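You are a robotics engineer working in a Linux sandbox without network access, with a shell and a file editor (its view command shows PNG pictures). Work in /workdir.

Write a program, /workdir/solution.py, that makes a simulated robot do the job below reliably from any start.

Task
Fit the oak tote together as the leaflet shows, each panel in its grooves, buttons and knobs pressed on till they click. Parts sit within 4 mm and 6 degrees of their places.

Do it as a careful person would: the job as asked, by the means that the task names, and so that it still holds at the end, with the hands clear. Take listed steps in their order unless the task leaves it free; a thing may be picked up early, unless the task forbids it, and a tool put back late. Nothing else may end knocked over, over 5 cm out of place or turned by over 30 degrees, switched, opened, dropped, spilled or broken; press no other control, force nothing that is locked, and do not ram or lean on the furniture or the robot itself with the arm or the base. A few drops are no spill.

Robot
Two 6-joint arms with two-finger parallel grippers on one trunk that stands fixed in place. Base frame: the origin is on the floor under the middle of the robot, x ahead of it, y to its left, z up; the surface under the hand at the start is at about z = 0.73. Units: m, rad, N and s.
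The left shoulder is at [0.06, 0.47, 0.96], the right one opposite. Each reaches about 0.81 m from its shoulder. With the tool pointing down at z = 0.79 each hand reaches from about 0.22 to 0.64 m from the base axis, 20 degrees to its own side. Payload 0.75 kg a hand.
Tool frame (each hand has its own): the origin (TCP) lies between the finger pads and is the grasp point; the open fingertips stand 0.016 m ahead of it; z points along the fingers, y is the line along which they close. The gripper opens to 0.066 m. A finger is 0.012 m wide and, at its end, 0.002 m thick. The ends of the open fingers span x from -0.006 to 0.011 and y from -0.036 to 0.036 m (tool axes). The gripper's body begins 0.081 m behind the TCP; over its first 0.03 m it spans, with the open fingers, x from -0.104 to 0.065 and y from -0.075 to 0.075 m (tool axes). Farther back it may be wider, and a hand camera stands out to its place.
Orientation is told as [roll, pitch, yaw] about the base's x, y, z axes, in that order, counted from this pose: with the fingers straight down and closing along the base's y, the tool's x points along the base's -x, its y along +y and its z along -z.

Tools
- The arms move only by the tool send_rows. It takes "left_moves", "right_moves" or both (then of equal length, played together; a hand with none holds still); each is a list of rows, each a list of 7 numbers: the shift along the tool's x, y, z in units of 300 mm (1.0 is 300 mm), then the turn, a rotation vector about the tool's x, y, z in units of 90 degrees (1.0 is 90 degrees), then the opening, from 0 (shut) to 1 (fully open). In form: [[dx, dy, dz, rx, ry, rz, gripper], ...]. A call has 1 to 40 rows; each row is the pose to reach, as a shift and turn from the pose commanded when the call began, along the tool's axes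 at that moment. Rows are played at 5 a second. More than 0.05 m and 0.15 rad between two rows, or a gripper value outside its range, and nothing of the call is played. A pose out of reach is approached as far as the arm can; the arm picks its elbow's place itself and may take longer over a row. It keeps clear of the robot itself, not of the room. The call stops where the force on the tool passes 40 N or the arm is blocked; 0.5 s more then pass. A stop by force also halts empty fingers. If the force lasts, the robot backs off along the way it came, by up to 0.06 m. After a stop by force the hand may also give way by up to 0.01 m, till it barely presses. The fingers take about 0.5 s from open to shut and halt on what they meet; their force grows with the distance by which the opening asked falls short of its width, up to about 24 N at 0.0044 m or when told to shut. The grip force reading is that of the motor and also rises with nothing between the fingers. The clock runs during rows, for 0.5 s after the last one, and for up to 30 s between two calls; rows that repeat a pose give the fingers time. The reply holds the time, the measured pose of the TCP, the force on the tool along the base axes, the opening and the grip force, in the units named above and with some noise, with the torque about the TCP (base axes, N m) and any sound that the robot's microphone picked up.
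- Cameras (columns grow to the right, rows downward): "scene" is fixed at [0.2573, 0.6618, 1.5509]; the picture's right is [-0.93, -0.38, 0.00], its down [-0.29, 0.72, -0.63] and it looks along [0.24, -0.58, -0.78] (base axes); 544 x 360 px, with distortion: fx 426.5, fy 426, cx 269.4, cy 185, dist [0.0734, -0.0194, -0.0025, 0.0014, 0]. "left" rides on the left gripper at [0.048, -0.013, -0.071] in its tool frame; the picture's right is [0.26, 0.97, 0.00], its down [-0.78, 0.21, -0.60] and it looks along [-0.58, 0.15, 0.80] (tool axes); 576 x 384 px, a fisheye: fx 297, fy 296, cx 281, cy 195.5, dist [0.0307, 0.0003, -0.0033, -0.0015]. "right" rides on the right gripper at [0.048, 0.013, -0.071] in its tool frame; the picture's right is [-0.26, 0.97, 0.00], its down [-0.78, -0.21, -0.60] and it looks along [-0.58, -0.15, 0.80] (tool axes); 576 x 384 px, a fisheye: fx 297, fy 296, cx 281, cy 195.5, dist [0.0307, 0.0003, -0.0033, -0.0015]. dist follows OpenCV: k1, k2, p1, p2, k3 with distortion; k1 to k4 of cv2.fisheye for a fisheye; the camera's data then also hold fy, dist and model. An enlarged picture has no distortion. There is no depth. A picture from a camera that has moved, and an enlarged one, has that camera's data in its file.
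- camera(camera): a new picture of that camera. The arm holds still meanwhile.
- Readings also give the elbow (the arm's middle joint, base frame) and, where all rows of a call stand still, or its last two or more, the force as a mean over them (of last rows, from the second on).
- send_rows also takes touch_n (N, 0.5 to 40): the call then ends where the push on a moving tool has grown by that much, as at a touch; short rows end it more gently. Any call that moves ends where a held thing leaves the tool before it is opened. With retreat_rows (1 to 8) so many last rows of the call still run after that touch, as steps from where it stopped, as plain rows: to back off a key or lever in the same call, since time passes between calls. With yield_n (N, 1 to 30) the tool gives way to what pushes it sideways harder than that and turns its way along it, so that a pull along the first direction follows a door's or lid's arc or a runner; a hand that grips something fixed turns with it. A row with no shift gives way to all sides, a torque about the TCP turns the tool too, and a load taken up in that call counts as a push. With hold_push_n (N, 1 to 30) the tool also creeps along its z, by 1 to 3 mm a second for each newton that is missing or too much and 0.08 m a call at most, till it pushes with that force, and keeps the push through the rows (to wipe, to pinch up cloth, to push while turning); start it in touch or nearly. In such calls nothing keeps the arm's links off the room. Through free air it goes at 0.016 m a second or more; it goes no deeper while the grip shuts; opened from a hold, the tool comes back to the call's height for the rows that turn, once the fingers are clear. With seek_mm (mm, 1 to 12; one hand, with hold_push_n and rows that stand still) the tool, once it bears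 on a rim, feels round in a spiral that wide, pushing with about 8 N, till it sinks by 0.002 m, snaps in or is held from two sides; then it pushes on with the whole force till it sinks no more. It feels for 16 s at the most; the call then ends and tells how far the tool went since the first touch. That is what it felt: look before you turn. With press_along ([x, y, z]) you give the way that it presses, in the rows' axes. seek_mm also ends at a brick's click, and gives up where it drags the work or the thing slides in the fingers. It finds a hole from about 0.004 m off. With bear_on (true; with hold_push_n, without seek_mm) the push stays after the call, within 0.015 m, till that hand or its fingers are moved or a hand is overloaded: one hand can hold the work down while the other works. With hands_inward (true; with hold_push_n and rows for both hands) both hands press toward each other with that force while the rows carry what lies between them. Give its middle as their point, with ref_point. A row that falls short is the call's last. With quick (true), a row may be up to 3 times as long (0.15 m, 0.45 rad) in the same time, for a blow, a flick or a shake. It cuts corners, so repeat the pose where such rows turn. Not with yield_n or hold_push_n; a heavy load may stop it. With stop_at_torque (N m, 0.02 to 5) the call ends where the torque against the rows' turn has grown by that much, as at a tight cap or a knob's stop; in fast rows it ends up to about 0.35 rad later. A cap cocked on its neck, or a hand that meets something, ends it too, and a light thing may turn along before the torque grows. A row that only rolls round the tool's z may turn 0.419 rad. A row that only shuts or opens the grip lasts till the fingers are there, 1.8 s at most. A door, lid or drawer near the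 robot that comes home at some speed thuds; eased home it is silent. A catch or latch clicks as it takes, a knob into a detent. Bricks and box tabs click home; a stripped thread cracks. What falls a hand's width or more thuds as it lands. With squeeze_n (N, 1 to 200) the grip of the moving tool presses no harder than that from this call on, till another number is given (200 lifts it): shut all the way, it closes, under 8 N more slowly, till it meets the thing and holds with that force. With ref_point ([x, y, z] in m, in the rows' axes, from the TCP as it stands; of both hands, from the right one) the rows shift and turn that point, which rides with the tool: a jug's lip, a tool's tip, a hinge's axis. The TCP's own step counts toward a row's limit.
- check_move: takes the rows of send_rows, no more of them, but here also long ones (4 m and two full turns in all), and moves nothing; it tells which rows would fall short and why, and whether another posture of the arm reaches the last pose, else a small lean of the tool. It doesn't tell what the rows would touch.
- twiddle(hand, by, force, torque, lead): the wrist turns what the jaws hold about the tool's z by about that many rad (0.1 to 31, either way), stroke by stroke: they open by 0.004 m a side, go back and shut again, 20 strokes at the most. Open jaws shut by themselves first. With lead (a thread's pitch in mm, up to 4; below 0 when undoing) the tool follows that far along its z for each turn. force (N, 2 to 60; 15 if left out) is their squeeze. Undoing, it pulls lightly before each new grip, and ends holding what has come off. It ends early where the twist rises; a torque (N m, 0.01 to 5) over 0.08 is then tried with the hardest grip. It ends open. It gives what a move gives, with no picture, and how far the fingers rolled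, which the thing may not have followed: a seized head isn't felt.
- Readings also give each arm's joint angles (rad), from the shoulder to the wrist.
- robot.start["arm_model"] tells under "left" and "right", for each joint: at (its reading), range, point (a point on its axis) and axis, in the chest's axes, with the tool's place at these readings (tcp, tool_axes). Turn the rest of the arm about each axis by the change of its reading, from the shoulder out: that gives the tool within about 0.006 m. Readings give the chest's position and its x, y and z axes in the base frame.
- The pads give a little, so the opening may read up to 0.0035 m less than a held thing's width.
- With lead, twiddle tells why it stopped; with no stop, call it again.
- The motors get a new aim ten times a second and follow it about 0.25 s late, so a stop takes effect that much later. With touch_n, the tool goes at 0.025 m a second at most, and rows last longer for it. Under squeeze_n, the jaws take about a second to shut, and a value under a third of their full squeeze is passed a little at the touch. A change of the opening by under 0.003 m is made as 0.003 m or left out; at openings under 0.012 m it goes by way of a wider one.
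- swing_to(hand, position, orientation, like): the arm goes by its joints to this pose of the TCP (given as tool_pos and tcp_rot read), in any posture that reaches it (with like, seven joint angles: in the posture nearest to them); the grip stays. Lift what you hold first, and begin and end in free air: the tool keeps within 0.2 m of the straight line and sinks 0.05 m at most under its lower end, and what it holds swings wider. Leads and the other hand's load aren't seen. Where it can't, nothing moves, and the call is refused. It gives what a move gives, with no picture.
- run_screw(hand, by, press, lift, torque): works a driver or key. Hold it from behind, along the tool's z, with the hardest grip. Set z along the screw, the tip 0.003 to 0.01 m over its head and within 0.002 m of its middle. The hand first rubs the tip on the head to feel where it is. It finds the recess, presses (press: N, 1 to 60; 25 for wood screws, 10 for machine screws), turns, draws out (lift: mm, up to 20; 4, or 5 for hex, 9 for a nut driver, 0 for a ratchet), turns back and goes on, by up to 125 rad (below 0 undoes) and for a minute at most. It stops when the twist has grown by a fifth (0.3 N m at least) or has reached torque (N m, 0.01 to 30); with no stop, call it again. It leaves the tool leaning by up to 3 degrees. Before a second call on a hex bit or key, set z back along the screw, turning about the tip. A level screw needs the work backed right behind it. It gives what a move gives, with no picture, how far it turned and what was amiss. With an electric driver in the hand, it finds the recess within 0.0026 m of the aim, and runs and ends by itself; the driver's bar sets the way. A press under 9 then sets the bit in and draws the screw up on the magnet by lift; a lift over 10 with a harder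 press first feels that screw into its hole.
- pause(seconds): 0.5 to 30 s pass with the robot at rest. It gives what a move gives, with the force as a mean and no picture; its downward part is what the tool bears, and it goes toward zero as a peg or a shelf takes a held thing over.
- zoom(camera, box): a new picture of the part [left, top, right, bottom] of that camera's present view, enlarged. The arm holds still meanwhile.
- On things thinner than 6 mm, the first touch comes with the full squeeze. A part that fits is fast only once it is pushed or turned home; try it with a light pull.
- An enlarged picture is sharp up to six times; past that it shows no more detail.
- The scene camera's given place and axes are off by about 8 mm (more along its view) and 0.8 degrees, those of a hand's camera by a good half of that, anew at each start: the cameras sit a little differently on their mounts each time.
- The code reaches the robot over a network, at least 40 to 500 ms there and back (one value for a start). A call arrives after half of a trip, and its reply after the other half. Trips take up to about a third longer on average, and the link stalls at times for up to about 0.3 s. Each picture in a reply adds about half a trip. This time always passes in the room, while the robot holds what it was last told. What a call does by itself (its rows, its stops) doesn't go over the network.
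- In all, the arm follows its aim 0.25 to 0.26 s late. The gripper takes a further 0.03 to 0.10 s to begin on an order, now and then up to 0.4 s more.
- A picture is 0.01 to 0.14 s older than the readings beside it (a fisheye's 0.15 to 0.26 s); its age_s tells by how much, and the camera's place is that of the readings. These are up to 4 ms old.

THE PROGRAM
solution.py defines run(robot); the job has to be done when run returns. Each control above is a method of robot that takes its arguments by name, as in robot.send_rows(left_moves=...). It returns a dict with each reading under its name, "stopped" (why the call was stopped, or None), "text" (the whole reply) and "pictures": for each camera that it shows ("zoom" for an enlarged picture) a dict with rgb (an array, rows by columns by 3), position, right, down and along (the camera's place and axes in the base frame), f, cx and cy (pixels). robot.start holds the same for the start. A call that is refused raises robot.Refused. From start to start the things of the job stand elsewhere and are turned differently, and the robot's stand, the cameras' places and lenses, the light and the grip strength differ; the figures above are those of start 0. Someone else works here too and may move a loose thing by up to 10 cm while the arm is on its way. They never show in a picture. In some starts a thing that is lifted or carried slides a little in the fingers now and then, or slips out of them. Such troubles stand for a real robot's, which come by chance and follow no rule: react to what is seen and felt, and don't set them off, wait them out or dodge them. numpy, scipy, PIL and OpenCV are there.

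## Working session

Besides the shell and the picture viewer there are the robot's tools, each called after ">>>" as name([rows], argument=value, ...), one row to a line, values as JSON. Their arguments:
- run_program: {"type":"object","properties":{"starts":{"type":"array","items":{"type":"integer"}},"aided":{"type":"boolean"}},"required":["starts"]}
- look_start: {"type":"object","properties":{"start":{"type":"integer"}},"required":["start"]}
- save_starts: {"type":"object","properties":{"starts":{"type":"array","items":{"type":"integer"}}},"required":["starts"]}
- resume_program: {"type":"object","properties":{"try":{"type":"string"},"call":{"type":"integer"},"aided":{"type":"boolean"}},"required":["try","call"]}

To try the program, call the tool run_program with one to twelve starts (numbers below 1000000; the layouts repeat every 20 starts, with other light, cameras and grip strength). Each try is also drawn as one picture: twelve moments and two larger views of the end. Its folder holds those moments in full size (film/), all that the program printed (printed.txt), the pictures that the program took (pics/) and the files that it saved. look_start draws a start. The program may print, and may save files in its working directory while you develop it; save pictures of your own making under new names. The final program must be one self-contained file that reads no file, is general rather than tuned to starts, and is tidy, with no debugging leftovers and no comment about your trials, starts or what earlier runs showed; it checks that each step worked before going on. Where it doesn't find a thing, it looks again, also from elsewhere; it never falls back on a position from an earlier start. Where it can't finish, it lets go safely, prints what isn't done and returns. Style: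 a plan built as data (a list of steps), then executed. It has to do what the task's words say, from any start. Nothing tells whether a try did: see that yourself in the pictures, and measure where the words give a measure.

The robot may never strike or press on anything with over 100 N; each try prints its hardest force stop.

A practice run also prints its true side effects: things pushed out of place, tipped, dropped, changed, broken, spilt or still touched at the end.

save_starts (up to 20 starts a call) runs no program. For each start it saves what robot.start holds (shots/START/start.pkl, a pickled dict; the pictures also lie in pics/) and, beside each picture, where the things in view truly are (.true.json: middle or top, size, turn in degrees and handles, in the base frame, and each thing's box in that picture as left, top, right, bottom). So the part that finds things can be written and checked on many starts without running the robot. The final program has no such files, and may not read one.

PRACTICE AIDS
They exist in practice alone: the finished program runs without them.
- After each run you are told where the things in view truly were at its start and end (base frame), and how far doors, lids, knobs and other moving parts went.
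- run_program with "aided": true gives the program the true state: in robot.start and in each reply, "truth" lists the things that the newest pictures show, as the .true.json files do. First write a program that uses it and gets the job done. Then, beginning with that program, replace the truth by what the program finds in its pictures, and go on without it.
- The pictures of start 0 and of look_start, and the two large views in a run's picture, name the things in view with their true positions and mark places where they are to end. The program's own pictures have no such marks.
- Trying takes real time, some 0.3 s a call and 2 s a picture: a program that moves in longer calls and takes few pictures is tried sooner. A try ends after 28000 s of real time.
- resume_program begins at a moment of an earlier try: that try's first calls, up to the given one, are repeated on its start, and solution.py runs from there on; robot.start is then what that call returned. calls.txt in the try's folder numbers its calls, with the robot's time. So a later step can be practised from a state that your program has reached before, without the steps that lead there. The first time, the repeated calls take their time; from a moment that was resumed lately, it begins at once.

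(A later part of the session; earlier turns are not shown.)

```bash
cd /workdir; cat src/e_arm.py src/f_room.py
```

```text
# --------------------------------------------------------------------------------------
# One arm: its calibration, its motions and its camera
# --------------------------------------------------------------------------------------
class Trouble(Exception):
    """A step did not go as planned."""


SAG = np.array([[0, -9, 5, 0, 0, 0], [0, 55, 0, 0, 50, 0]]) * 1e-3      # rad a joint gives: fixed, per metre of lever
STICK = np.array([[3, 6, 5.5, 4, 3.5, 4], [0, 11, 0, 0, 0, 0]]) * 1e-3   # rad it trails its command, likewise
GIVE = np.array([0, 2.4, 3.0, 10, 10, 0]) * 1e-3                         # rad it gives for each N m
HOVER = 2.2 * MM


def camera_mount(side):
    axes = np.array([[0.256 * side, -0.7755, -0.577], [0.9667, 0.206 * side, 0.152 * side], [0, -0.5967, 0.8025]])
    return pose(nearest_rotation(axes), (0.0483, -0.0128 * side, -0.0712))


class Arm:
    """Postures q are joint readings; poses are where the tool truly is, as far as the calibration knows."""

    def __init__(self, robot, name):
        self.robot, self.name, self.side = robot, name, 1 if name == "left" else -1
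        self.chain = Chain(robot.start["arm_model"][name], np.array(robot.start["chest position"]))
        self.errors = np.zeros(12)
        self.told_mount = self.mount = camera_mount(self.side)
        self.lens = Picture(robot.start["pictures"][name])
        self.opening = FULL_GAP
        self.held, self.hold, self.snaps = None, None, 0
        self.note(robot.start)
        self.rest()

    def note(self, reply):
        self.reply = reply
        turn = Rotation.from_euler("xyz", reply[self.name + "_tcp_rot"]).as_matrix() @ TOOL_DOWN
        self.q = self.chain.solve(pose(turn, reply[self.name + "_tool_pos"]))
        self.gap = reply[self.name + "_finger_gap"]

    def rest(self):
        """Takes the present posture as the wanted one, after a call that ended on its own terms."""
        self.want, self.drive, self.trim = self.q, np.zeros(6), np.zeros(6)
        self.aim = self.command(self.q)

    def command(self, q):
        """The pose to ask for so that the joints, with their sag and friction, come to rest at q."""
        lever = -self.chain.jacobian(q)[2]
        stick = STICK[0] + STICK[1] * np.abs(lever)
        return self.chain.tool(q + self.trim - SAG[0] - SAG[1] * lever + stick * self.drive)

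    def footing(self):
        return twist(self.errors[:6], self.chain.shoulder)

    def tool(self, q=None):
        return self.footing() @ self.chain.tool((self.q if q is None else q) + self.errors[6:])

    def posture(self, T):
        return self.chain.solve(inv(self.footing()) @ T) - self.errors[6:]

    def room(self, T):
        return self.chain.room(self.posture(T))

    def boxes(self, q, gap=None, load=True):
        fore, tool, _ = self.chain.frames(q + self.errors[6:])
        hand = hand_boxes(max(self.gap, self.opening) if gap is None else gap)
        if load and self.held:
            hand += self.held.shape.bulk.at(self.hold)
        return hand.at(self.footing() @ tool) + FOREARM.bulk.at(self.footing() @ fore)

    def solids(self, q):
        """The hand and forearm, as things that hide others."""
        fore, tool, _ = self.chain.frames(q + self.errors[6:])
        fore, tool = self.footing() @ fore, self.footing() @ tool
        return [(BODY, tool), (FOREARM, fore)] + [(FINGERS[k], tool @ shift(y=(k - 0.5) * self.gap)) for k in (0, 1)]

    def send(self, aims):
        """Plays commanded poses, one a row, and tells why the call was stopped, if it was."""
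        steps = inv(self.aim) @ np.array(aims)
        rows = np.column_stack([steps[:, :3, 3] / 0.3, rotvec(steps) / (math.pi / 2),
                                np.full(len(steps), self.opening / FULL_GAP)])
        self.note(self.robot.send_rows(**{self.name + "_moves": rows.tolist()}))
        self.aim = aims[-1]
        if self.held:
            self.held.T = self.tool() @ self.hold
        self.snaps += any("snap" in line or "click" in line for line in self.reply["text"].split("\n") if "heard" in line)
        if self.reply["stopped"] or "out of reach" in self.reply["text"]:
            self.rest()
        return self.reply["stopped"]

    def follow(self, path, pace, learn=0.5):
        """Runs through the postures with a soft start and a softer end; `pace` is the longest row at each."""
        pace, path = np.broadcast_to(pace, len(path)), np.vstack([self.want, path])
        T = self.chain.tool(path)
        lengths = np.maximum(np.linalg.norm(np.diff(T[:, :3, 3], axis=0), axis=1), 0.3 * turn_between(T[1:], T[:-1]))
        run = np.r_[0, np.cumsum(np.maximum(lengths, 0.25 * np.abs(np.diff(path, axis=0)).max(1)) + 1e-9)]
        done, aims = 0.0, []
        while done < run[-1]:
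            done = min(run[-1], done + min(np.interp(done, run[1:], pace), 6 * MM + done, 0.45 * (run[-1] - done) + 0.6 * MM))
            q = np.array([np.interp(done, run, path[:, j]) for j in range(6)])
            self.drive = np.clip(self.drive + (q - self.want) / 2e-3, -1, 1)
            self.want = q
            aims.append(self.command(q))
        aims.append(aims[-1])
        for part in np.array_split(np.array(aims), -(-len(aims) // 40)):
            if self.send(part):
                return self.reply["stopped"]
        self.trim += learn * (self.want - self.q)
        return None

    def straight(self, *poses):
        """Postures along straight lines from the wanted pose through the given ones."""
        out, last = [], self.tool(self.want)
        for T in poses:
            n = 1 + int(max(norm(T[:3, 3] - last[:3, 3]) / 0.008, turn_between(T, last) / 0.04))
            out += [blend(last, T, (k + 1) / n) for k in range(n)]
            last = T
        return self.posture(np.array(out))

    def slide(self, *poses, pace=0.012, learn=0.5):
        path = self.straight(*poses)
        if self.chain.room(path).min() < -0.16 or np.abs(np.diff(np.vstack([self.want, path]), axis=0)).max() > 0.6:
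            raise Trouble(f"the {self.name} hand cannot go straight there")
        return self.follow(path, pace, learn)

    def steps_to(self, T, point):
        """Joint steps that bring a point of the tool to its place at T, without and with the turn, and the rates."""
        tool = self.tool()
        here = apply(tool, point)
        J = lever_to(tool[:3, 3], here) @ self.chain.jacobian(self.q + self.errors[6:])
        miss = np.r_[apply(T, point) - here, rotvec(T @ inv(tool))]
        return np.r_[np.linalg.solve(J[:3, :3], miss[:3]), 0, 0, 0], np.linalg.solve(J, miss), J

    def edge_in(self, T, point, tolerance, turn):
        """Works the joints against their friction till the shoulder alone would lower a point of the tool to its
        place at T. `tolerance` is a matrix that scales a level miss to the miss allowed."""
        push, ramp = np.zeros(6), np.zeros(6)
        for attempt in range(16):
            step, full, J = self.steps_to(T, point)
            rates = J[:2, [0, 2]] - np.outer(J[:2, 1], J[2, [0, 2]]) / J[2, 1]
            misses = tolerance @ rates * step[[0, 2]] / (1 + (attempt / 12) ** 2)
            height = -step[1] * J[2, 1] - step[2] * J[2, 2]
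            turned = turn_between(T, self.tool()) > turn * (1 + attempt / 5)
            if height < -1.5 * MM or not turned and norm(misses.sum(1)) < 1 and 0.6 * MM < height < 4 * MM:
                return
            step = full if turned else step
            step[1] += HOVER / J[2, 1]
            size = np.linalg.norm(misses, axis=0)
            on = np.r_[size[0] > 0.5, not 0.9 * MM < height < 3.6 * MM, size[1] > 0.5, np.abs(step[3:]) > 0.4 * turn]
            ramp = np.where(np.sign(step) * on == push, ramp + 0.25, 0)
            push = np.sign(step) * on
            self.drive, self.want = push * (0.7 + ramp), self.q + step * on
            if self.send([self.command(self.want)] * 2):
                return

    def plunge(self, T, point, depth):
        """Lowers a point of the tool by the shoulder alone, gently; tells how far below its place at T it got."""
        start, rate = self.q, self.steps_to(T, point)[2][2, 1]
        sunk = lambda: apply(T, point)[2] - apply(self.tool(), point)[2]
        way, self.drive = depth - sunk(), np.eye(6)[1]
        for extra in (0, 3 * MM, 6 * MM):
            shares = (1, 1) if extra else (0.25, 0.5, 0.75, 1, 1)
            if self.send([self.command(start - self.drive * s * (way + extra) / rate) for s in shares]):
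                break
            if sunk() > depth - MM:
                break
        self.want = self.q
        return sunk()

    def bear_down(self, T, point, most, done):
        """Pushes a point of the tool down along the upright line through its place at T, harder step by step, till
        `done` accepts its height above that place or the force reaches `most`; then eases off."""
        height = lambda: apply(self.tool(), point)[2] - apply(T, point)[2]
        lever = -self.steps_to(T, point)[2][2]
        self.drive = np.sign(lever) * (np.abs(lever) > 0.04)
        for force in np.arange(2, most + 1, 2.0):
            q = self.posture(moved(T, UP * height())) + GIVE * lever * force
            if self.send([self.command(q)] * 2) or done(height()):
                break
        self.want, self.drive = self.q, np.zeros(6)
        self.send([blend(self.aim, self.command(self.q), share) for share in (0.5, 1, 1)])

    def grip(self, opening, rows=4):
        self.opening = float(np.clip(opening, 0, FULL_GAP))
        return self.send([self.aim] * rows)

    def picture(self, points=None, margin=0.01):
        """A whole picture, or an enlarged one that takes in the points with a margin about them."""
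        if points is None:
            data = self.robot.camera(camera=self.name)["pictures"][self.name]
        else:
            P = apply(inv(self.tool() @ self.mount), np.reshape(points, (-1, 3)))
            depth = np.maximum(P[:, 2:], 0.5 * np.linalg.norm(P, axis=1, keepdims=True))
            lo, hi = ((P[:, :2] - margin) / depth).min(0), ((P[:, :2] + margin) / depth).max(0)
            (u, v), half = (lo + hi) / 2, min((hi - lo).max() / 2, 1.1)
            ends = self.lens.pixels([[u - half, v, 1], [u + half, v, 1]])
            left = int(np.clip(ends[0, 0], 0, self.lens.w - 100))
            right = int(np.clip(ends[1, 0], left + 100, self.lens.w))
            row = int(np.clip(ends[:, 1].mean(), 12, self.lens.h - 12))
            data = self.robot.zoom(camera=self.name, box=[left, row - 10, right, row + 10])["pictures"]["zoom"]
        pic = Picture(data)
        pic.arm, pic.gap, pic.q = self, self.gap, self.chain.solve(pic.told @ inv(self.told_mount))
        self.correct(pic)
        if self.held:
            self.held.T = self.tool(pic.q) @ self.hold
        return pic

    def correct(self, pic):
        pic.T = self.tool(pic.q) @ self.mount
        pic.screens = [(FINGERS[k], inv(self.mount) @ shift(y=(k - 0.5) * pic.gap)) for k in (0, 1)]

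    def find_mount(self, pics):
        """Finds where the camera sits on the hand from the fingers' edges in its pictures."""
        for pic in pics:
            pic.T, pic.screens = self.told_mount, []
        found = Fit(pics, [(finger_edges(pics[0].gap), np.eye(4))], [], self.told_mount[:3, 3], spread(3.5, 0.5), 200)
        self.mount = inv(found.motion) @ self.told_mount
        for pic in pics:
            self.correct(pic)
        return found


class Calibration:
    """Finds both arms' errors from sightings of level landmarks on the mat, and the landmarks' places with them."""

    def __init__(self, arms):
        self.arms, self.landmarks, self.sightings = arms, [], []

    def add(self, pic, landmark, found, seen):
        if landmark not in self.landmarks:
            self.landmarks.append(landmark)
        tcp = pic.arm.tool(pic.q)[:3, 3]
        cov = carried(np.linalg.inv(found.info + np.linalg.inv(spread(50, 10))), found.pivot, tcp) + spread(0.25, 0.06)
        self.sightings.append((pic.arm, pic.q, landmark, inv(pic.T) @ seen, np.linalg.inv(cov)))

    def solve(self):
        """The unknowns are each arm's footing and joint offsets, the mat's height and each landmark's place on it."""
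        deviations = np.r_[[6 * MM] * 3, 0.4 * DEG, 0.4 * DEG, 0.2 * DEG, [0.7 * DEG] * 3, 2 * DEG, 2.5 * DEG, 4 * DEG]
        free = np.ones(1 + 3 * len(self.landmarks))
        prior = np.r_[deviations, deviations, free] ** -2.0
        for _ in range(6):
            H, g = np.diag(prior), -prior * np.r_[self.arms[0].errors, self.arms[1].errors, 0 * free]
            for arm, q, landmark, seen, info in self.sightings:
                tool, k, n = arm.tool(q), 12 * self.arms.index(arm), 25 + 3 * self.landmarks.index(landmark)
                r = untwist(tool @ arm.mount @ seen @ inv(landmark.T), tool[:3, 3])
                J = np.zeros((6, len(prior)))
                J[:, k:k + 6] = lever_to(arm.chain.shoulder, tool[:3, 3])
                J[:, k + 6:k + 12] = arm.chain.jacobian(q + arm.errors[6:])
                J[:, [n, n + 1, 24, n + 2]] = -lever_to(landmark.T[:3, 3], tool[:3, 3])[:, [0, 1, 2, 5]]
                W = J.T @ info / math.sqrt(1 + r @ info @ r / 30)
                H += W @ J
                g -= W @ r
            step = np.linalg.solve(H, g)
            for k, arm in enumerate(self.arms):
                arm.errors = arm.errors + step[12 * k:12 * k + 12]
            for landmark, (x, y, yaw) in zip(self.landmarks, step[25:].reshape(-1, 3)):
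                landmark.T = upright(landmark.T[:3, 3] + (x, y, step[24]), yaw_of(landmark.T) + yaw)


# --------------------------------------------------------------------------------------
# The room: what stands where, and ways through it
# --------------------------------------------------------------------------------------
TABLE = 0.73
UP = EZ
NEVER = 1e3
PITCHED = 13 * DEG   # the angle between the fingers and a line of sight that passes well ahead of them
STRIDE = np.array([0.6, 0.6, 0.45, 0.2, 0.25, 0.12])   # metres that the hand sweeps for a radian of each joint
TRUNK = Boxes.between([[(-0.3, -0.5, -0.175), (0.118, 0.5, -0.115)], [(-0.1, -0.08, -0.13), (0.08, 0.08, 0.04)]])
UNSURVEYED = Boxes.between([[(0.2, -1, 0), (1.2, 1, TABLE + 0.21)], [(0.66, -1, 0), (1.2, 1, 1.1)]])


def looking(arm, target, distance, heading, tilt, roll=0.0):
    """Tool poses from which the camera sees the target between the fingers; `tilt` is counted from straight down."""
    sight = about(2, heading) @ about(1, -tilt) @ TOOL_DOWN @ about(2, roll)
    R = sight @ about(1, PITCHED)
    return pose(R, target - sight[:, :, 2] * distance[:, None] - R @ arm.mount[:3, 3])


class Room:
    def __init__(self, robot):
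        self.arms = [Arm(robot, "left"), Arm(robot, "right")]
        self.things, self.mat, self.table = [], None, TABLE
        self.trunk = sum((TRUNK.at(shift(*arm.chain.shoulder)) for arm in self.arms), Boxes())
        self.furniture = UNSURVEYED

    def other(self, arm):
        return self.arms[arm is self.arms[0]]

    def all(self, kind):
        return [thing for thing in self.things if thing.kind == kind]

    def standing(self, without=()):
        return [thing for thing in self.things if thing not in without and all(thing is not a.held for a in self.arms)]

    def support(self, point):
        """The height of the board, mat or table under a point."""
        for board in self.all("base") + self.all("stand") + [self.mat]:
            if (np.abs(apply(inv(board.T), point)[:2]) < board.shape.extent.max(0)[:2]).all():
                return board.T[2, 3]
        return self.table

    def obstacles(self, arm=None, without=()):
        """All that `arm` must keep clear of; with no arm, all but the robot."""
        boxes = self.trunk + self.furniture
        for thing in self.standing(without):
            boxes += thing.shape.bulk.at(thing.T)
        if arm:
            other = self.other(arm)
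            boxes += other.boxes(other.q, load=other.held not in without)
        return boxes

    def solids(self, arm, without=()):
        """All that may hide something from this arm's camera, but for its own fingers."""
        other = self.other(arm)
        return [thing.solid() for thing in self.things if thing not in without] + other.solids(other.q)

    def free_spots(self, thing):
        """Points on the mat, well apart, with room for the thing; those that both hands reach best come first."""
        reach = np.abs(thing.shape.extent[:, :2]).max()
        hx, hy = MAT_HALF - 0.012 - 0.6 * reach
        points = apply(self.mat.T, list(itertools.product(np.arange(-hx, hx, 0.012), np.arange(-hy, hy, 0.012), [0])))
        others = sum((one.shape.bulk.at(one.T) for one in self.standing([thing])), Boxes())
        clear = Boxes.between([(0, 0, 0), (0, 0, 0.1)]).at(pose(None, points)).gap(others, reach + 0.05) - reach
        far = np.max([np.linalg.norm((points - arm.chain.shoulder)[:, :2], axis=1) for arm in self.arms], 0)
        spots = []
        for k in np.argsort(np.maximum(far, 0.57) - 2.5 * clear):
            if clear[k] > 0.012 and len(spots) < 10 and all(norm(points[k] - spot) > 0.035 for spot in spots):
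                spots.append(points[k])
        return spots

    def ways_out(self, arm, q):
        """Postures with the hand higher up, drawn back along its fingers, or drawn in toward its shoulder."""
        T = arm.tool(q)
        inward = unit((arm.chain.shoulder - T[:3, 3]) * (1, 1, 0))
        shifts = [UP * up - T[:3, 2] * back + inward * drawn for up in (0, 0.02, 0.05, 0.1, 0.17)
                  for back, drawn in ((0, 0), (0.025, 0), (0.06, 0), (0.12, 0), (0, 0.04), (0, 0.1))]
        options = arm.posture(moved(T, np.array(shifts[1:])))
        return options[(arm.chain.room(options) > -0.1) & (np.abs(options - q).max(1) < 1.5)]

    def route(self, arm, goal, margin, samples):
        """Postures that lead to the goal with the margin kept, or as much of it as the ends allow; or None."""
        ends, obstacles, rng = np.array([arm.want, goal]), self.obstacles(arm), np.random.default_rng(samples)
        room_at_ends = arm.boxes(ends).gap(obstacles)

        def free(q):
            allowed = (room_at_ends + 0.15 * cdist(q * STRIDE, ends * STRIDE)).min(1)
            return arm.boxes(q).gap(obstacles, margin) > np.minimum(margin, allowed) - 1.5 * MM

        def line(a, b):
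            return np.linspace(a, b, 2 + int(norm((b - a) * STRIDE) / 0.008))

        nodes = np.vstack([self.ways_out(arm, q) for q in ends] + [ends])
        a, b = rng.choice(nodes, (2, samples))
        mixed = a + (b - a) * rng.random((samples, 6)) + rng.normal(size=(samples, 6)) * rng.random((samples, 1)) * 0.12 / STRIDE
        nodes = np.vstack([nodes[:-2], mixed[arm.chain.room(mixed) > -0.1]])
        nodes = np.vstack([ends, nodes[free(nodes)]])
        costs, tried = cdist(nodes * STRIDE, nodes * STRIDE) ** 1.3, set()
        for _ in range(60 + samples):
            before = dijkstra(costs, indices=1, return_predecessors=True)[1]
            way = [0]
            while way[-1] > 1 or len(way) == 1:
                way.append(before[way[-1]])
            if way[-1] != 1:
                return None
            for i, j in zip(way, way[1:]):
                if (i, j) not in tried and not free(line(nodes[i], nodes[j])).all():
                    costs[i, j] = costs[j, i] = 0
                    break
                tried.add((i, j))
            else:
                corners = nodes[way]
                path = [corners[:1]]
                while len(corners) > 1:
                    k = next(k for k in range(len(corners) - 1, 0, -1) if k == 1 or free(line(corners[0], corners[k])).all())
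                    path.append(line(corners[0], corners[k])[1:])
                    corners = corners[k:]
                return np.vstack(path)
        return None

    def go(self, arm, T):
        """Takes the hand to a pose by a free way, the slower the nearer it passes to anything."""
        if arm.room(T) < -0.14:
            raise Trouble(f"out of the {arm.name} hand's reach")
        paths = (self.route(arm, arm.posture(T), margin * MM, samples) for margin, samples in ((20, 40), (14, 200), (8, 400)))
        path = next((path for path in paths if path is not None), None)
        if path is None:
            raise Trouble(f"no free way for the {arm.name} hand")
        gaps = ndimage.minimum_filter1d(arm.boxes(path).gap(self.obstacles(arm), 0.035), 7)
        stopped = arm.follow(path, np.maximum(gaps, 0.012))
        if stopped:
            raise Trouble(f"the {arm.name} hand was stopped: {stopped}")

    def park(self, arm):
        T = pose(about(2, -0.3 * arm.side) @ TOOL_DOWN, (0.3, 0.47 * arm.side, 1.05))
        if norm(arm.tool()[:3, 3] - T[:3, 3]) > 0.03:
            self.go(arm, T)

    def make_way(self, arm, poses):
        """Sends the other arm home if it stands near where this one is going."""
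        other = self.other(arm)
        if arm.boxes(arm.posture(np.array(poses))).gap(other.boxes(other.q), 0.06).min() < 0.05:
            self.park(other)

    def watch(self, arm, points, poses):
        """Puts this arm's camera where it sees the points from another side than the working hand, which will
        pass through `poses`. Tells whether there is such a place."""
        worker, target = self.other(arm), np.mean(points, 0)
        grid = np.array(list(itertools.product((0.17, 0.22, 0.28, 0.35, 0.43), np.arange(-12, 12) * 15 * DEG,
                                               np.arange(25, 80, 10) * DEG)))
        T = np.concatenate([arm.tool(arm.want)[None], looking(arm, target, *grid.T)])
        q, cameras = arm.posture(T), T @ arm.mount
        rays, sight = target - cameras[:, :3, 3], T[:, :3, :3] @ about(1, -PITCHED)[:, 2]
        length, rays = np.linalg.norm(rays, axis=1), unit(rays)
        apart = unit(rays[:, :2]) @ unit((target - (worker.tool() @ worker.mount)[:3, 3])[:2])
        cost = 3 * apart ** 2 + (length / 0.25) ** 2 + 4 * (rays[:, 2] + 0.55) ** 2
        cost += 0.1 * np.sum((q - arm.want) ** 2, 1) + 0.7 * (np.arange(len(T)) > 0)
        cost[(arm.chain.room(q) < 0.08) | (np.sum(rays * sight, 1) < 0.97)] = NEVER
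        order = np.argsort(cost)[:min(150, (cost < NEVER).sum())]
        passing = worker.boxes(worker.posture(np.array(poses)), FULL_GAP)
        obstacles = self.obstacles(arm) + Boxes(passing.T.reshape(-1, 4, 4), np.tile(passing.half, (len(poses), 1)))
        solids, best = self.solids(arm), (NEVER, None)
        for k in order[arm.boxes(q[order], FULL_GAP).gap(obstacles) > 0.028] if len(order) else ():
            if cost[k] < best[0]:
                best = min(best, (cost[k] + 6 * hidden(cameras[k, :3, 3], np.array(points), solids).mean(), k))
        if best[1]:
            arm.opening = FULL_GAP
            self.go(arm, T[best[1]])
        return best[1] is not None

    def viewpoint(self, arm, target, distance, heading, tilt, roll=0.0):
        """The free tool pose nearest to the wish from which the camera looks at the target."""
        grid = np.array(list(itertools.product((0, 0.03, 0.06, 0.1, 0.15, 0.2), np.arange(-6, 7) * 15 * DEG,
                                               np.arange(-3, 6) * 10 * DEG)))
        T = looking(arm, target, *(grid + (distance, heading, tilt)).T, roll)
        q = arm.posture(T)
        cost = np.sum((grid / (0.06, 30 * DEG, 15 * DEG)) ** 2, 1)
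        order = [k for k in np.argsort(cost) if arm.chain.room(q[k]) > 0.1]
        obstacles = self.obstacles(arm)
        for part in np.array_split(order, 1 + len(order) // 30):
            free = part[arm.boxes(q[part]).gap(obstacles) > 0.025] if len(part) else []
            if len(free):
                return T[free[0]]
        return None
```

```bash
cd /workdir; cat src/h_plan.py src/i_hands.py
```

```text
# --------------------------------------------------------------------------------------
# Choosing grasps: which hand picks a part up, whether it is passed on, and which hand fits it
# --------------------------------------------------------------------------------------
PINCH = np.array([3, 0, 7]) * MM   # the middle of the pads' touch, in the tool's frame
TIP = np.array([6, 0, 16]) * MM     # where the shut fingers touch what they press on
STANDOFF = 45 * MM
PASSING, RESTING = 4.0, 6.0        # the costs of one handover and of setting a part down to take it anew
TILTS = (-45, -30, -15, 0, 15, 25, 35, 45, 55, 65, 90, 115, 140)


def grasp(point, heading, tilt, roll=0):
    R = about(0, roll * DEG) @ about(2, heading * DEG) @ about(1, -tilt * DEG) @ TOOL_DOWN
    return pose(R, np.array(point) * MM - R @ PINCH)


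def backed(T, distance):
    return T @ shift(z=-distance)


class Handling:
    """The grasps of one kind of part, as tool poses in its frame, with what each costs when fitting the part.

    `slack` is the fingers' play on each side, `lift` the way up after a pick, `alike` the turns that leave the part
    as it is, and `drops` the heights above its place from which it may be left to slide home."""

    def __init__(self, kind, grasps, slack, lift, alike, stands=True, drops=(0,)):
        self.bulk, self.extent = SHAPES[kind].bulk, SHAPES[kind].extent
        self.slack, self.lift, self.alike, self.stands, self.drops = slack * MM, lift * MM, alike, stands, np.array(drops) * MM
        G, costs = (np.array(x) for x in zip(*grasps))
        fits = BODY.bulk.at(G).gap(self.bulk) > 6 * MM
        self.G, self.costs = G[fits], costs[fits]
        self.widest = max(self.width(one) for one in self.G)
        self.opening = self.widest + 2 * self.slack
        self.rows = {}

    def width(self, G):
        return float(np.ptp(self.extent @ G[:3, 1]))

    def cost(self, G):
        """The cost of the listed grasp that is most like G."""
        return self.costs[np.argmin(np.linalg.norm(self.G[:, :3, 3] - G[:3, 3], axis=1) + 0.05 * turn_between(self.G, G))]

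    def passes_from(self, G):
        """The cost of handing the part over between grasp G and each listed grasp."""
        open_hand, shut_hand = hand_boxes(self.opening), hand_boxes(self.widest)
        gaps, some = np.zeros(len(self.G)), np.flatnonzero(self.G[:, :3, 2] @ G[:3, 2] < 0.5)
        coming = open_hand.at(np.array([backed(self.G[some], d) for d in (0, 0.02)]))
        leaving = open_hand.at(G) + open_hand.at(backed(G, 0.02))
        gaps[some] = np.minimum(coming.gap(shut_hand.at(G), 0.012).min(0), shut_hand.at(self.G[some]).gap(leaving, 0.012))
        return np.where(gaps > 2.5 * MM, PASSING + 4 * (1 - gaps / 0.012) ** 2, NEVER)

    def passed(self, values):
        """For each listed grasp, the least cost by way of a handover to a hand whose grasps have these values."""
        best = np.full(len(values), NEVER)
        order = np.argsort(values)[:(values < NEVER).sum()]
        for k in np.r_[order[:25], order[25::1 + len(order) // 35]]:
            if k not in self.rows:
                self.rows[k] = self.passes_from(self.G[k])
            best = np.minimum(best, self.rows[k] + values[k])
        return best


def post_grasps(heights):
    return [(grasp((0, 0, h), a, t), h / 60 + (abs(t - 25) / 40) ** 2 + (t < 0))
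            for a in (0, 90, 180, 270) for t in TILTS for h in heights]


def panel_grasps():
    return [(grasp((x, 0, z), a, t), abs(x) / 40 + min(abs(t - 15) / 40, 1.3) ** 2 + (t < 0) + (z > 20) / 2)
            for a in (0, 180) for t in TILTS + (8, 75, 82) for x in (-40, -28, -14, 0, 14, 28, 40) for z in (-15, 0, 16, 25)]


def bar_grasps():
    return [(grasp((x, 0, 0), a, t, roll), abs(x) / 30 + (abs(t - 15) / 40) ** 2 + (t < 0) + roll % 180 / 45)
            for a in (0, 180) for t in TILTS[:-2] for x in (-58, -25, 0, 25, 58) for roll in (0, 90, 180, 270)]


def cap_grasps(height, middle):
    """Grasps from above to fit it by, and others by which to turn it over."""
    return ([(grasp((0, 0, height), a, t), (abs(t - 15) / 35) ** 2)
             for a in range(0, 360, 15) for t in (-20, 0, 10, 20, 30, 40, 50)]
            + [(grasp((0, 0, middle), a, t), NEVER)
               for a in range(0, 360, 15) for t in (-150, -120, -90, -60, 65, 90, 115, 130, 145, 160, 180)])


HANDLING = {
    "tall post": Handling("tall post", post_grasps((30, 65, 95, 122)), 10, 30, turns(2), stands=False),
    "corner post": Handling("corner post", post_grasps((14, 35, 55)), 10, 30, turns(1)),
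    "panel": Handling("panel", panel_grasps(), 9, 45, turns(2), stands=False, drops=(0, 12, 24, 34, 44)),
    "bar": Handling("bar", bar_grasps(), 10, 25, np.concatenate([turns(2), turns(2) @ pose(about(0, math.pi))])),
    "button": Handling("button", cap_grasps(12.5, 7), 9, 25, turns(24)),
    "knob": Handling("knob", cap_grasps(15, 11), 9, 25, turns(24)),
}
MEETING_TURNS = pose(Rotation.random(900, random_state=0).as_matrix())
MEETING_POINTS = [(x, y, z) for x in (0.3, 0.38) for y in (-0.1, 0, 0.1) for z in (0.92, 0.99, 1.06)]


class Planner:
    def __init__(self, room):
        self.room = room

    def access(self, arm, thing, tools, rise, margin=1.5 * MM, spare=-0.08):
        """Cost of working with the tool at each of these poses: coming in open, and going up by `rise` shut."""
        how, costs = HANDLING[thing.kind], np.full(len(tools), NEVER)
        q = arm.posture(np.array([tools, backed(tools, STANDOFF / 2), backed(tools, STANDOFF)]
                                 + [moved(tools, UP * rise * share) for share in (0.33, 0.67, 1)]))
        room = arm.chain.room(q).min(0)
        ok = (room > spare) & (np.ptp(q, axis=0).max(-1) < 0.9 + 3 * rise)
        if ok.any():
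            obstacles = self.room.obstacles(without=[thing])
            gap = np.minimum(arm.boxes(q[:3, ok], how.opening, False).gap(obstacles, 0.012).min(0),
                             arm.boxes(q[3:, ok], how.widest, False).gap(obstacles, 0.012).min(0))
            cramped = (1 - gap / 0.012) ** 2 + 2 * np.maximum(1 - gap / (4 * MM), 0)
            stretched = 2 * np.maximum(1 - room[ok] / 0.3, 0) ** 2 + 30 * np.maximum(0.05 - room[ok], 0)
            costs[ok] = np.where(gap > margin, cramped + stretched, NEVER)
        return costs

    def picks(self, arm, thing):
        how = HANDLING[thing.kind]
        return self.access(arm, thing, thing.T @ how.G, how.lift, -1.5 * MM, 0.0)

    def fits(self, arm, thing, G, goal, rise):
        """The cost of fitting the part at the goal, by height of letting go, way in which it is alike, and grasp."""
        how = HANDLING[thing.kind]
        tools = ((goal @ how.alike)[:, None] @ G).reshape(-1, 4, 4)
        costs = [self.access(arm, thing, moved(tools, UP * drop), rise - drop) + (drop > 0) + drop / 0.02 for drop in how.drops]
        return np.reshape(costs, (len(costs), len(how.alike), len(G)))

    def direct(self, thing, goal, rise):
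        """For each arm and listed grasp, the cost of fitting the part."""
        how, costs = HANDLING[thing.kind], {}
        some = np.flatnonzero(how.costs < NEVER)
        for arm in self.room.arms:
            costs[arm] = how.costs.copy()
            costs[arm][some] += self.fits(arm, thing, how.G[some], goal, rise).min((0, 1))
        return costs

    def values(self, kind, direct, handovers):
        """For each arm and listed grasp, the least cost of fitting the part with up to so many handovers."""
        how, least = HANDLING[kind], min(costs.min() for costs in direct.values())
        from_above = (how.G[:, 2, 2] < -0.55) & (np.abs(how.G[:, 2, 1]) < 0.1) & how.stands
        rested = np.where(from_above, RESTING + least + 1 + how.costs, NEVER)
        values = plain = {arm: np.minimum(costs, rested) for arm, costs in direct.items()}
        for _ in range(handovers):
            values = {arm: np.minimum(plain[arm], how.passed(values[self.room.other(arm)])) for arm in direct}
        return values

    def resting_place(self, giver, thing, direct):
        """The least cost and the pose for setting the held part down where a hand can take it to its place."""
        how, room, best = HANDLING[thing.kind], self.room, (NEVER, None)
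        for spot in room.free_spots(thing)[:5] if how.stands else ():
            T = shift(*spot) @ turns(12) @ shift(z=-how.extent[:, 2].min())
            costs = self.access(giver, thing, T @ inv(giver.hold), how.lift, spare=0.1)
            for k in np.argsort(costs)[:4]:
                for arm in room.arms if costs[k] < NEVER else ():
                    good = direct[arm] < NEVER
                    taking = self.access(arm, thing, T[k] @ how.G[good], how.lift, spare=0.1) + direct[arm][good]
                    if RESTING + costs[k] + taking.min(initial=NEVER) < best[0]:
                        best = (RESTING + costs[k] + taking.min(), T[k])
        return best

    def meeting(self, giver, thing, given, taken):
        """The part's pose in the air at which the other hand can take it over, or None."""
        taker, how = self.room.other(giver), HANDLING[thing.kind]
        middle = (given[:3, 3] + taken[:3, 3]) / 2
        T = np.concatenate([pose(MEETING_TURNS, p - MEETING_TURNS[:, :3, :3] @ middle) for p in MEETING_POINTS])
        cost, postures = 5 * T[:, 2, 3], []
        for arm, G in ((giver, given), (taker, taken)):
            q = arm.posture(np.array([T @ G, backed(T @ G, STANDOFF)]))
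            room = arm.chain.room(q).min(0)
            cost += np.where((room > 0.12) & (np.abs(q[1] - q[0]).max(1) < 0.6), 0, NEVER)
            cost += 0.15 * (q[0, :, 3] ** 2 + q[0, :, 5] ** 2) + 3 * np.maximum(0.5 - room, 0)
            postures.append(q)
        order = np.argsort(cost)[:min(150, (cost < NEVER).sum())]
        if not len(order):
            return None
        obstacles = self.room.obstacles(without=[thing])
        boxes = [arm.boxes(q[:, order], how.opening, False) for arm, q in zip((giver, taker), postures)]
        gap = np.minimum(boxes[0].gap(obstacles).min(0), boxes[1].gap(obstacles).min(0))
        free = order[np.minimum(gap, how.bulk.at(T[order]).gap(obstacles)) > 0.028]
        return T[free[0]] if len(free) else None


# --------------------------------------------------------------------------------------
# Looking closely, picking up, handing over and letting go
# --------------------------------------------------------------------------------------
class Lost(Trouble):
    """A part is not where it was taken to be."""

    def __init__(self, thing, why):
        super().__init__(f"the {thing.kind} {why}")
        self.thing = thing


GONE = 0.17   # a thing of whose edges a picture shows less than this share is not there


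class Hands:
    def __init__(self, room):
        self.room, self.planner = room, Planner(room)

    def locate(self, thing, pics, cov, pivot=None, guesses=100):
        """Fits a thing to the pictures, without changing where it is taken to be."""
        solids = self.room.solids(pics[0].arm, [thing])
        return Fit(pics, [thing.solid()], solids, thing.middle() if pivot is None else pivot, cov, guesses)

    def check_hold(self, arm):
        thing = arm.held
        if arm.gap < 0.6 * HANDLING[thing.kind].width(inv(arm.hold)) - MM:
            arm.held = None
            raise Lost(thing, "is not between the fingers")

    def inspect(self, arm, pic=None):
        """Finds how the held part sits between the pads."""
        self.check_hold(arm)
        thing = arm.held
        pic = pic or arm.picture(thing.corners())
        tool = arm.tool(pic.q)
        thing.T = tool @ arm.hold
        fits = [self.locate(thing, [pic], spread((slid, 0.4, slid), (0.6, pivoted, 0.6), tool), apply(tool, PINCH), 200)
                for slid, pivoted in ((1.5, 2), (5, 9))]
        found = fits[fits[1].support > 1.12 * fits[0].support]
        thing.T = found.motion @ thing.T
        arm.hold = inv(tool) @ thing.T
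        return found

    def sight(self, arm, thing):
        """Makes sure that a loose part and its neighbours are still there, and finds closely how it lies."""
        room, close = self.room, 0.025 + thing.size() / 2
        pics = [look_at(room, arm, thing.middle(), 0.3, 0, 20, 0.2)]
        for other in room.standing() if pics[0] else ():
            solids = room.solids(arm, [other])
            if other.kind in KIT and not other.placed and showing(pics[0], other, solids) > 0.7:
                if best_fit(pics, solids, other.kind, [other.T], spread(1.5, 1))[0] < GONE:
                    raise Lost(other, "is no longer where it was seen")
        pics += [look_at(room, arm, thing.middle(), 0.19, swing, 28, close) for swing in (-40, 40)]
        pics, solids = [pic for pic in pics if pic], room.solids(arm, [thing])
        if thing.kind in TINTS:
            poses = [thing.T] + [T for T in cap_poses(room, thing.kind, thing.middle()) if T[:3, 2] @ thing.T[:3, 2] > 0.8]
        else:
            poses = thing.T @ (turns(12) if thing.kind in TWINS and thing.T[2, 2] < 0.95 else TWINS.get(thing.kind, turns(1)))
        score, T = best_fit(pics, solids, thing.kind, poses, spread(2, 2 if thing.T[2, 2] > 0.99 else 5), 80)
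        if pics and score < 0.35:
            raise Lost(thing, "is not where it was seen")
        thing.T, thing.checked = T, True

    def take(self, arm, thing, G, doubt):
        """Goes to a part, looks at it closely and shuts the fingers on it."""
        how = HANDLING[thing.kind]
        arm.opening = how.opening
        self.room.go(arm, backed(thing.T @ G, STANDOFF))
        found = self.locate(thing, [arm.picture(thing.corners(), 0.018)], doubt, guesses=150)
        if found.score < 0.3:
            raise Lost(thing, "is not where it was seen")
        thing.T = found.motion @ thing.T
        T = thing.T @ G
        stopped = arm.slide(backed(T, 0.03), backed(T, 0.014), learn=0.7) or arm.slide(T)
        hold = inv(arm.tool()) @ thing.T
        hold[1, 3] = inv(G)[1, 3]
        if stopped or arm.grip(0, 5) or abs(arm.gap - how.width(G)) > 4 * MM:
            arm.grip(how.opening, 3)
            arm.slide(backed(arm.tool(), STANDOFF))
            raise Trouble(f"the {arm.name} hand did not get hold of the {thing.kind}")
        return hold

    def pick(self, arm, thing, G):
        how, thing.checked = HANDLING[thing.kind], False
        self.room.make_way(arm, [thing.T @ G, backed(thing.T @ G, STANDOFF)])
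        arm.hold = self.take(arm, thing, G, spread((2, 2, 1.2), (1.2, 1.2, 2.5)))
        arm.held = thing
        arm.slide(moved(arm.tool(arm.want), UP * how.lift))
        self.inspect(arm)

    def let_go(self, arm):
        """Opens the fingers and draws the hand back."""
        how, arm.held = HANDLING[arm.held.kind], None
        arm.want, arm.drive = arm.q, np.zeros(6)
        arm.grip(arm.gap + 5 * MM, 3)
        arm.grip(how.opening, 1)
        arm.slide(backed(arm.tool(), STANDOFF))

    def set_down(self, arm, place):
        """Stands the held part on the mat."""
        thing = arm.held
        self.room.make_way(arm, [place @ inv(arm.hold)])
        self.room.go(arm, moved(place, UP * 0.025) @ inv(arm.hold))
        self.inspect(arm)
        T = place @ inv(arm.hold)
        arm.slide(moved(T, UP * 6 * MM), learn=0.8)
        for lower in (0, MM, 2.5 * MM):
            arm.slide(moved(T, -UP * lower), pace=3 * MM, learn=0)
            if thing.T[2, 3] < place[2, 3] + 0.4 * MM:
                break
        thing.T = upright((*thing.T[:2, 3], place[2, 3]), yaw_of(thing.T))
        self.let_go(arm)

    def hand_over(self, giver, G, place):
        """Brings the held part to `place`, where the other hand takes it by grasp G."""
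        taker, thing = self.room.other(giver), giver.held
        T = place @ inv(giver.hold)
        self.room.make_way(giver, [T])
        self.room.go(giver, T)
        self.check_hold(giver)
        hold = self.take(taker, thing, G, spread(2.5, 1.5))
        self.let_go(giver)
        taker.held, taker.hold = thing, hold
        self.inspect(taker)

    def push(self, thing, most, done):
        """Presses on the top of a part with shut fingers; see Arm.bear_down."""
        room, options = self.room, []
        top = lambda: apply(thing.T, UP * thing.shape.extent[:, 2].max())
        turned = np.array([grasp((0, 0, 0), heading, tilt) for heading in range(0, 360, 15) for tilt in (5, 20, 35, 50, 62)])
        tools = pose(turned, top() - turned[:, :3, :3] @ TIP)
        for arm in room.arms:
            q = arm.posture(np.array([tools, moved(tools, UP * 0.03), backed(moved(tools, UP * 0.01), STANDOFF)]))
            spare, gap = arm.chain.room(q).min(0), arm.boxes(q, 0, False).gap(room.obstacles(without=[thing]), 0.012).min(0)
            costs = 3 * (1 + turned[:, 2, 2]) + 2 * np.maximum(1 - spare / 0.3, 0) ** 2 + 0.1 * np.abs(q[0] - arm.q).sum(1)
            costs[(spare < -0.05) | (gap < MM)] = NEVER
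            options.append((costs.min(), arm, tools[costs.argmin()]))
        cost, arm, T = min(options, key=first)
        if cost >= NEVER:
            raise Trouble(f"no hand can press on the {thing.kind}")
        room.make_way(arm, [T, backed(T, STANDOFF)])
        arm.opening = FULL_GAP
        room.go(arm, backed(moved(T, UP * 0.01), STANDOFF))
        thing.T = self.locate(thing, [arm.picture(thing.corners(), 0.018)], spread((1.5, 1.5, 0.8), 0.7)).motion @ thing.T
        T, arm.opening = pose(T, top() - T[:3, :3] @ TIP), 0.0
        arm.slide(moved(T, UP * 0.01), learn=0.8)
        arm.slide(moved(T, UP * HOVER), pace=3 * MM)
        arm.edge_in(T, TIP, np.eye(2) / MM, 2 * DEG)
        arm.bear_down(T, TIP, most, lambda height: done(arm, height))
        arm.slide(moved(T, UP * 0.01), backed(moved(T, UP * 0.01), STANDOFF))
        arm.grip(FULL_GAP, 3)
        return arm
```

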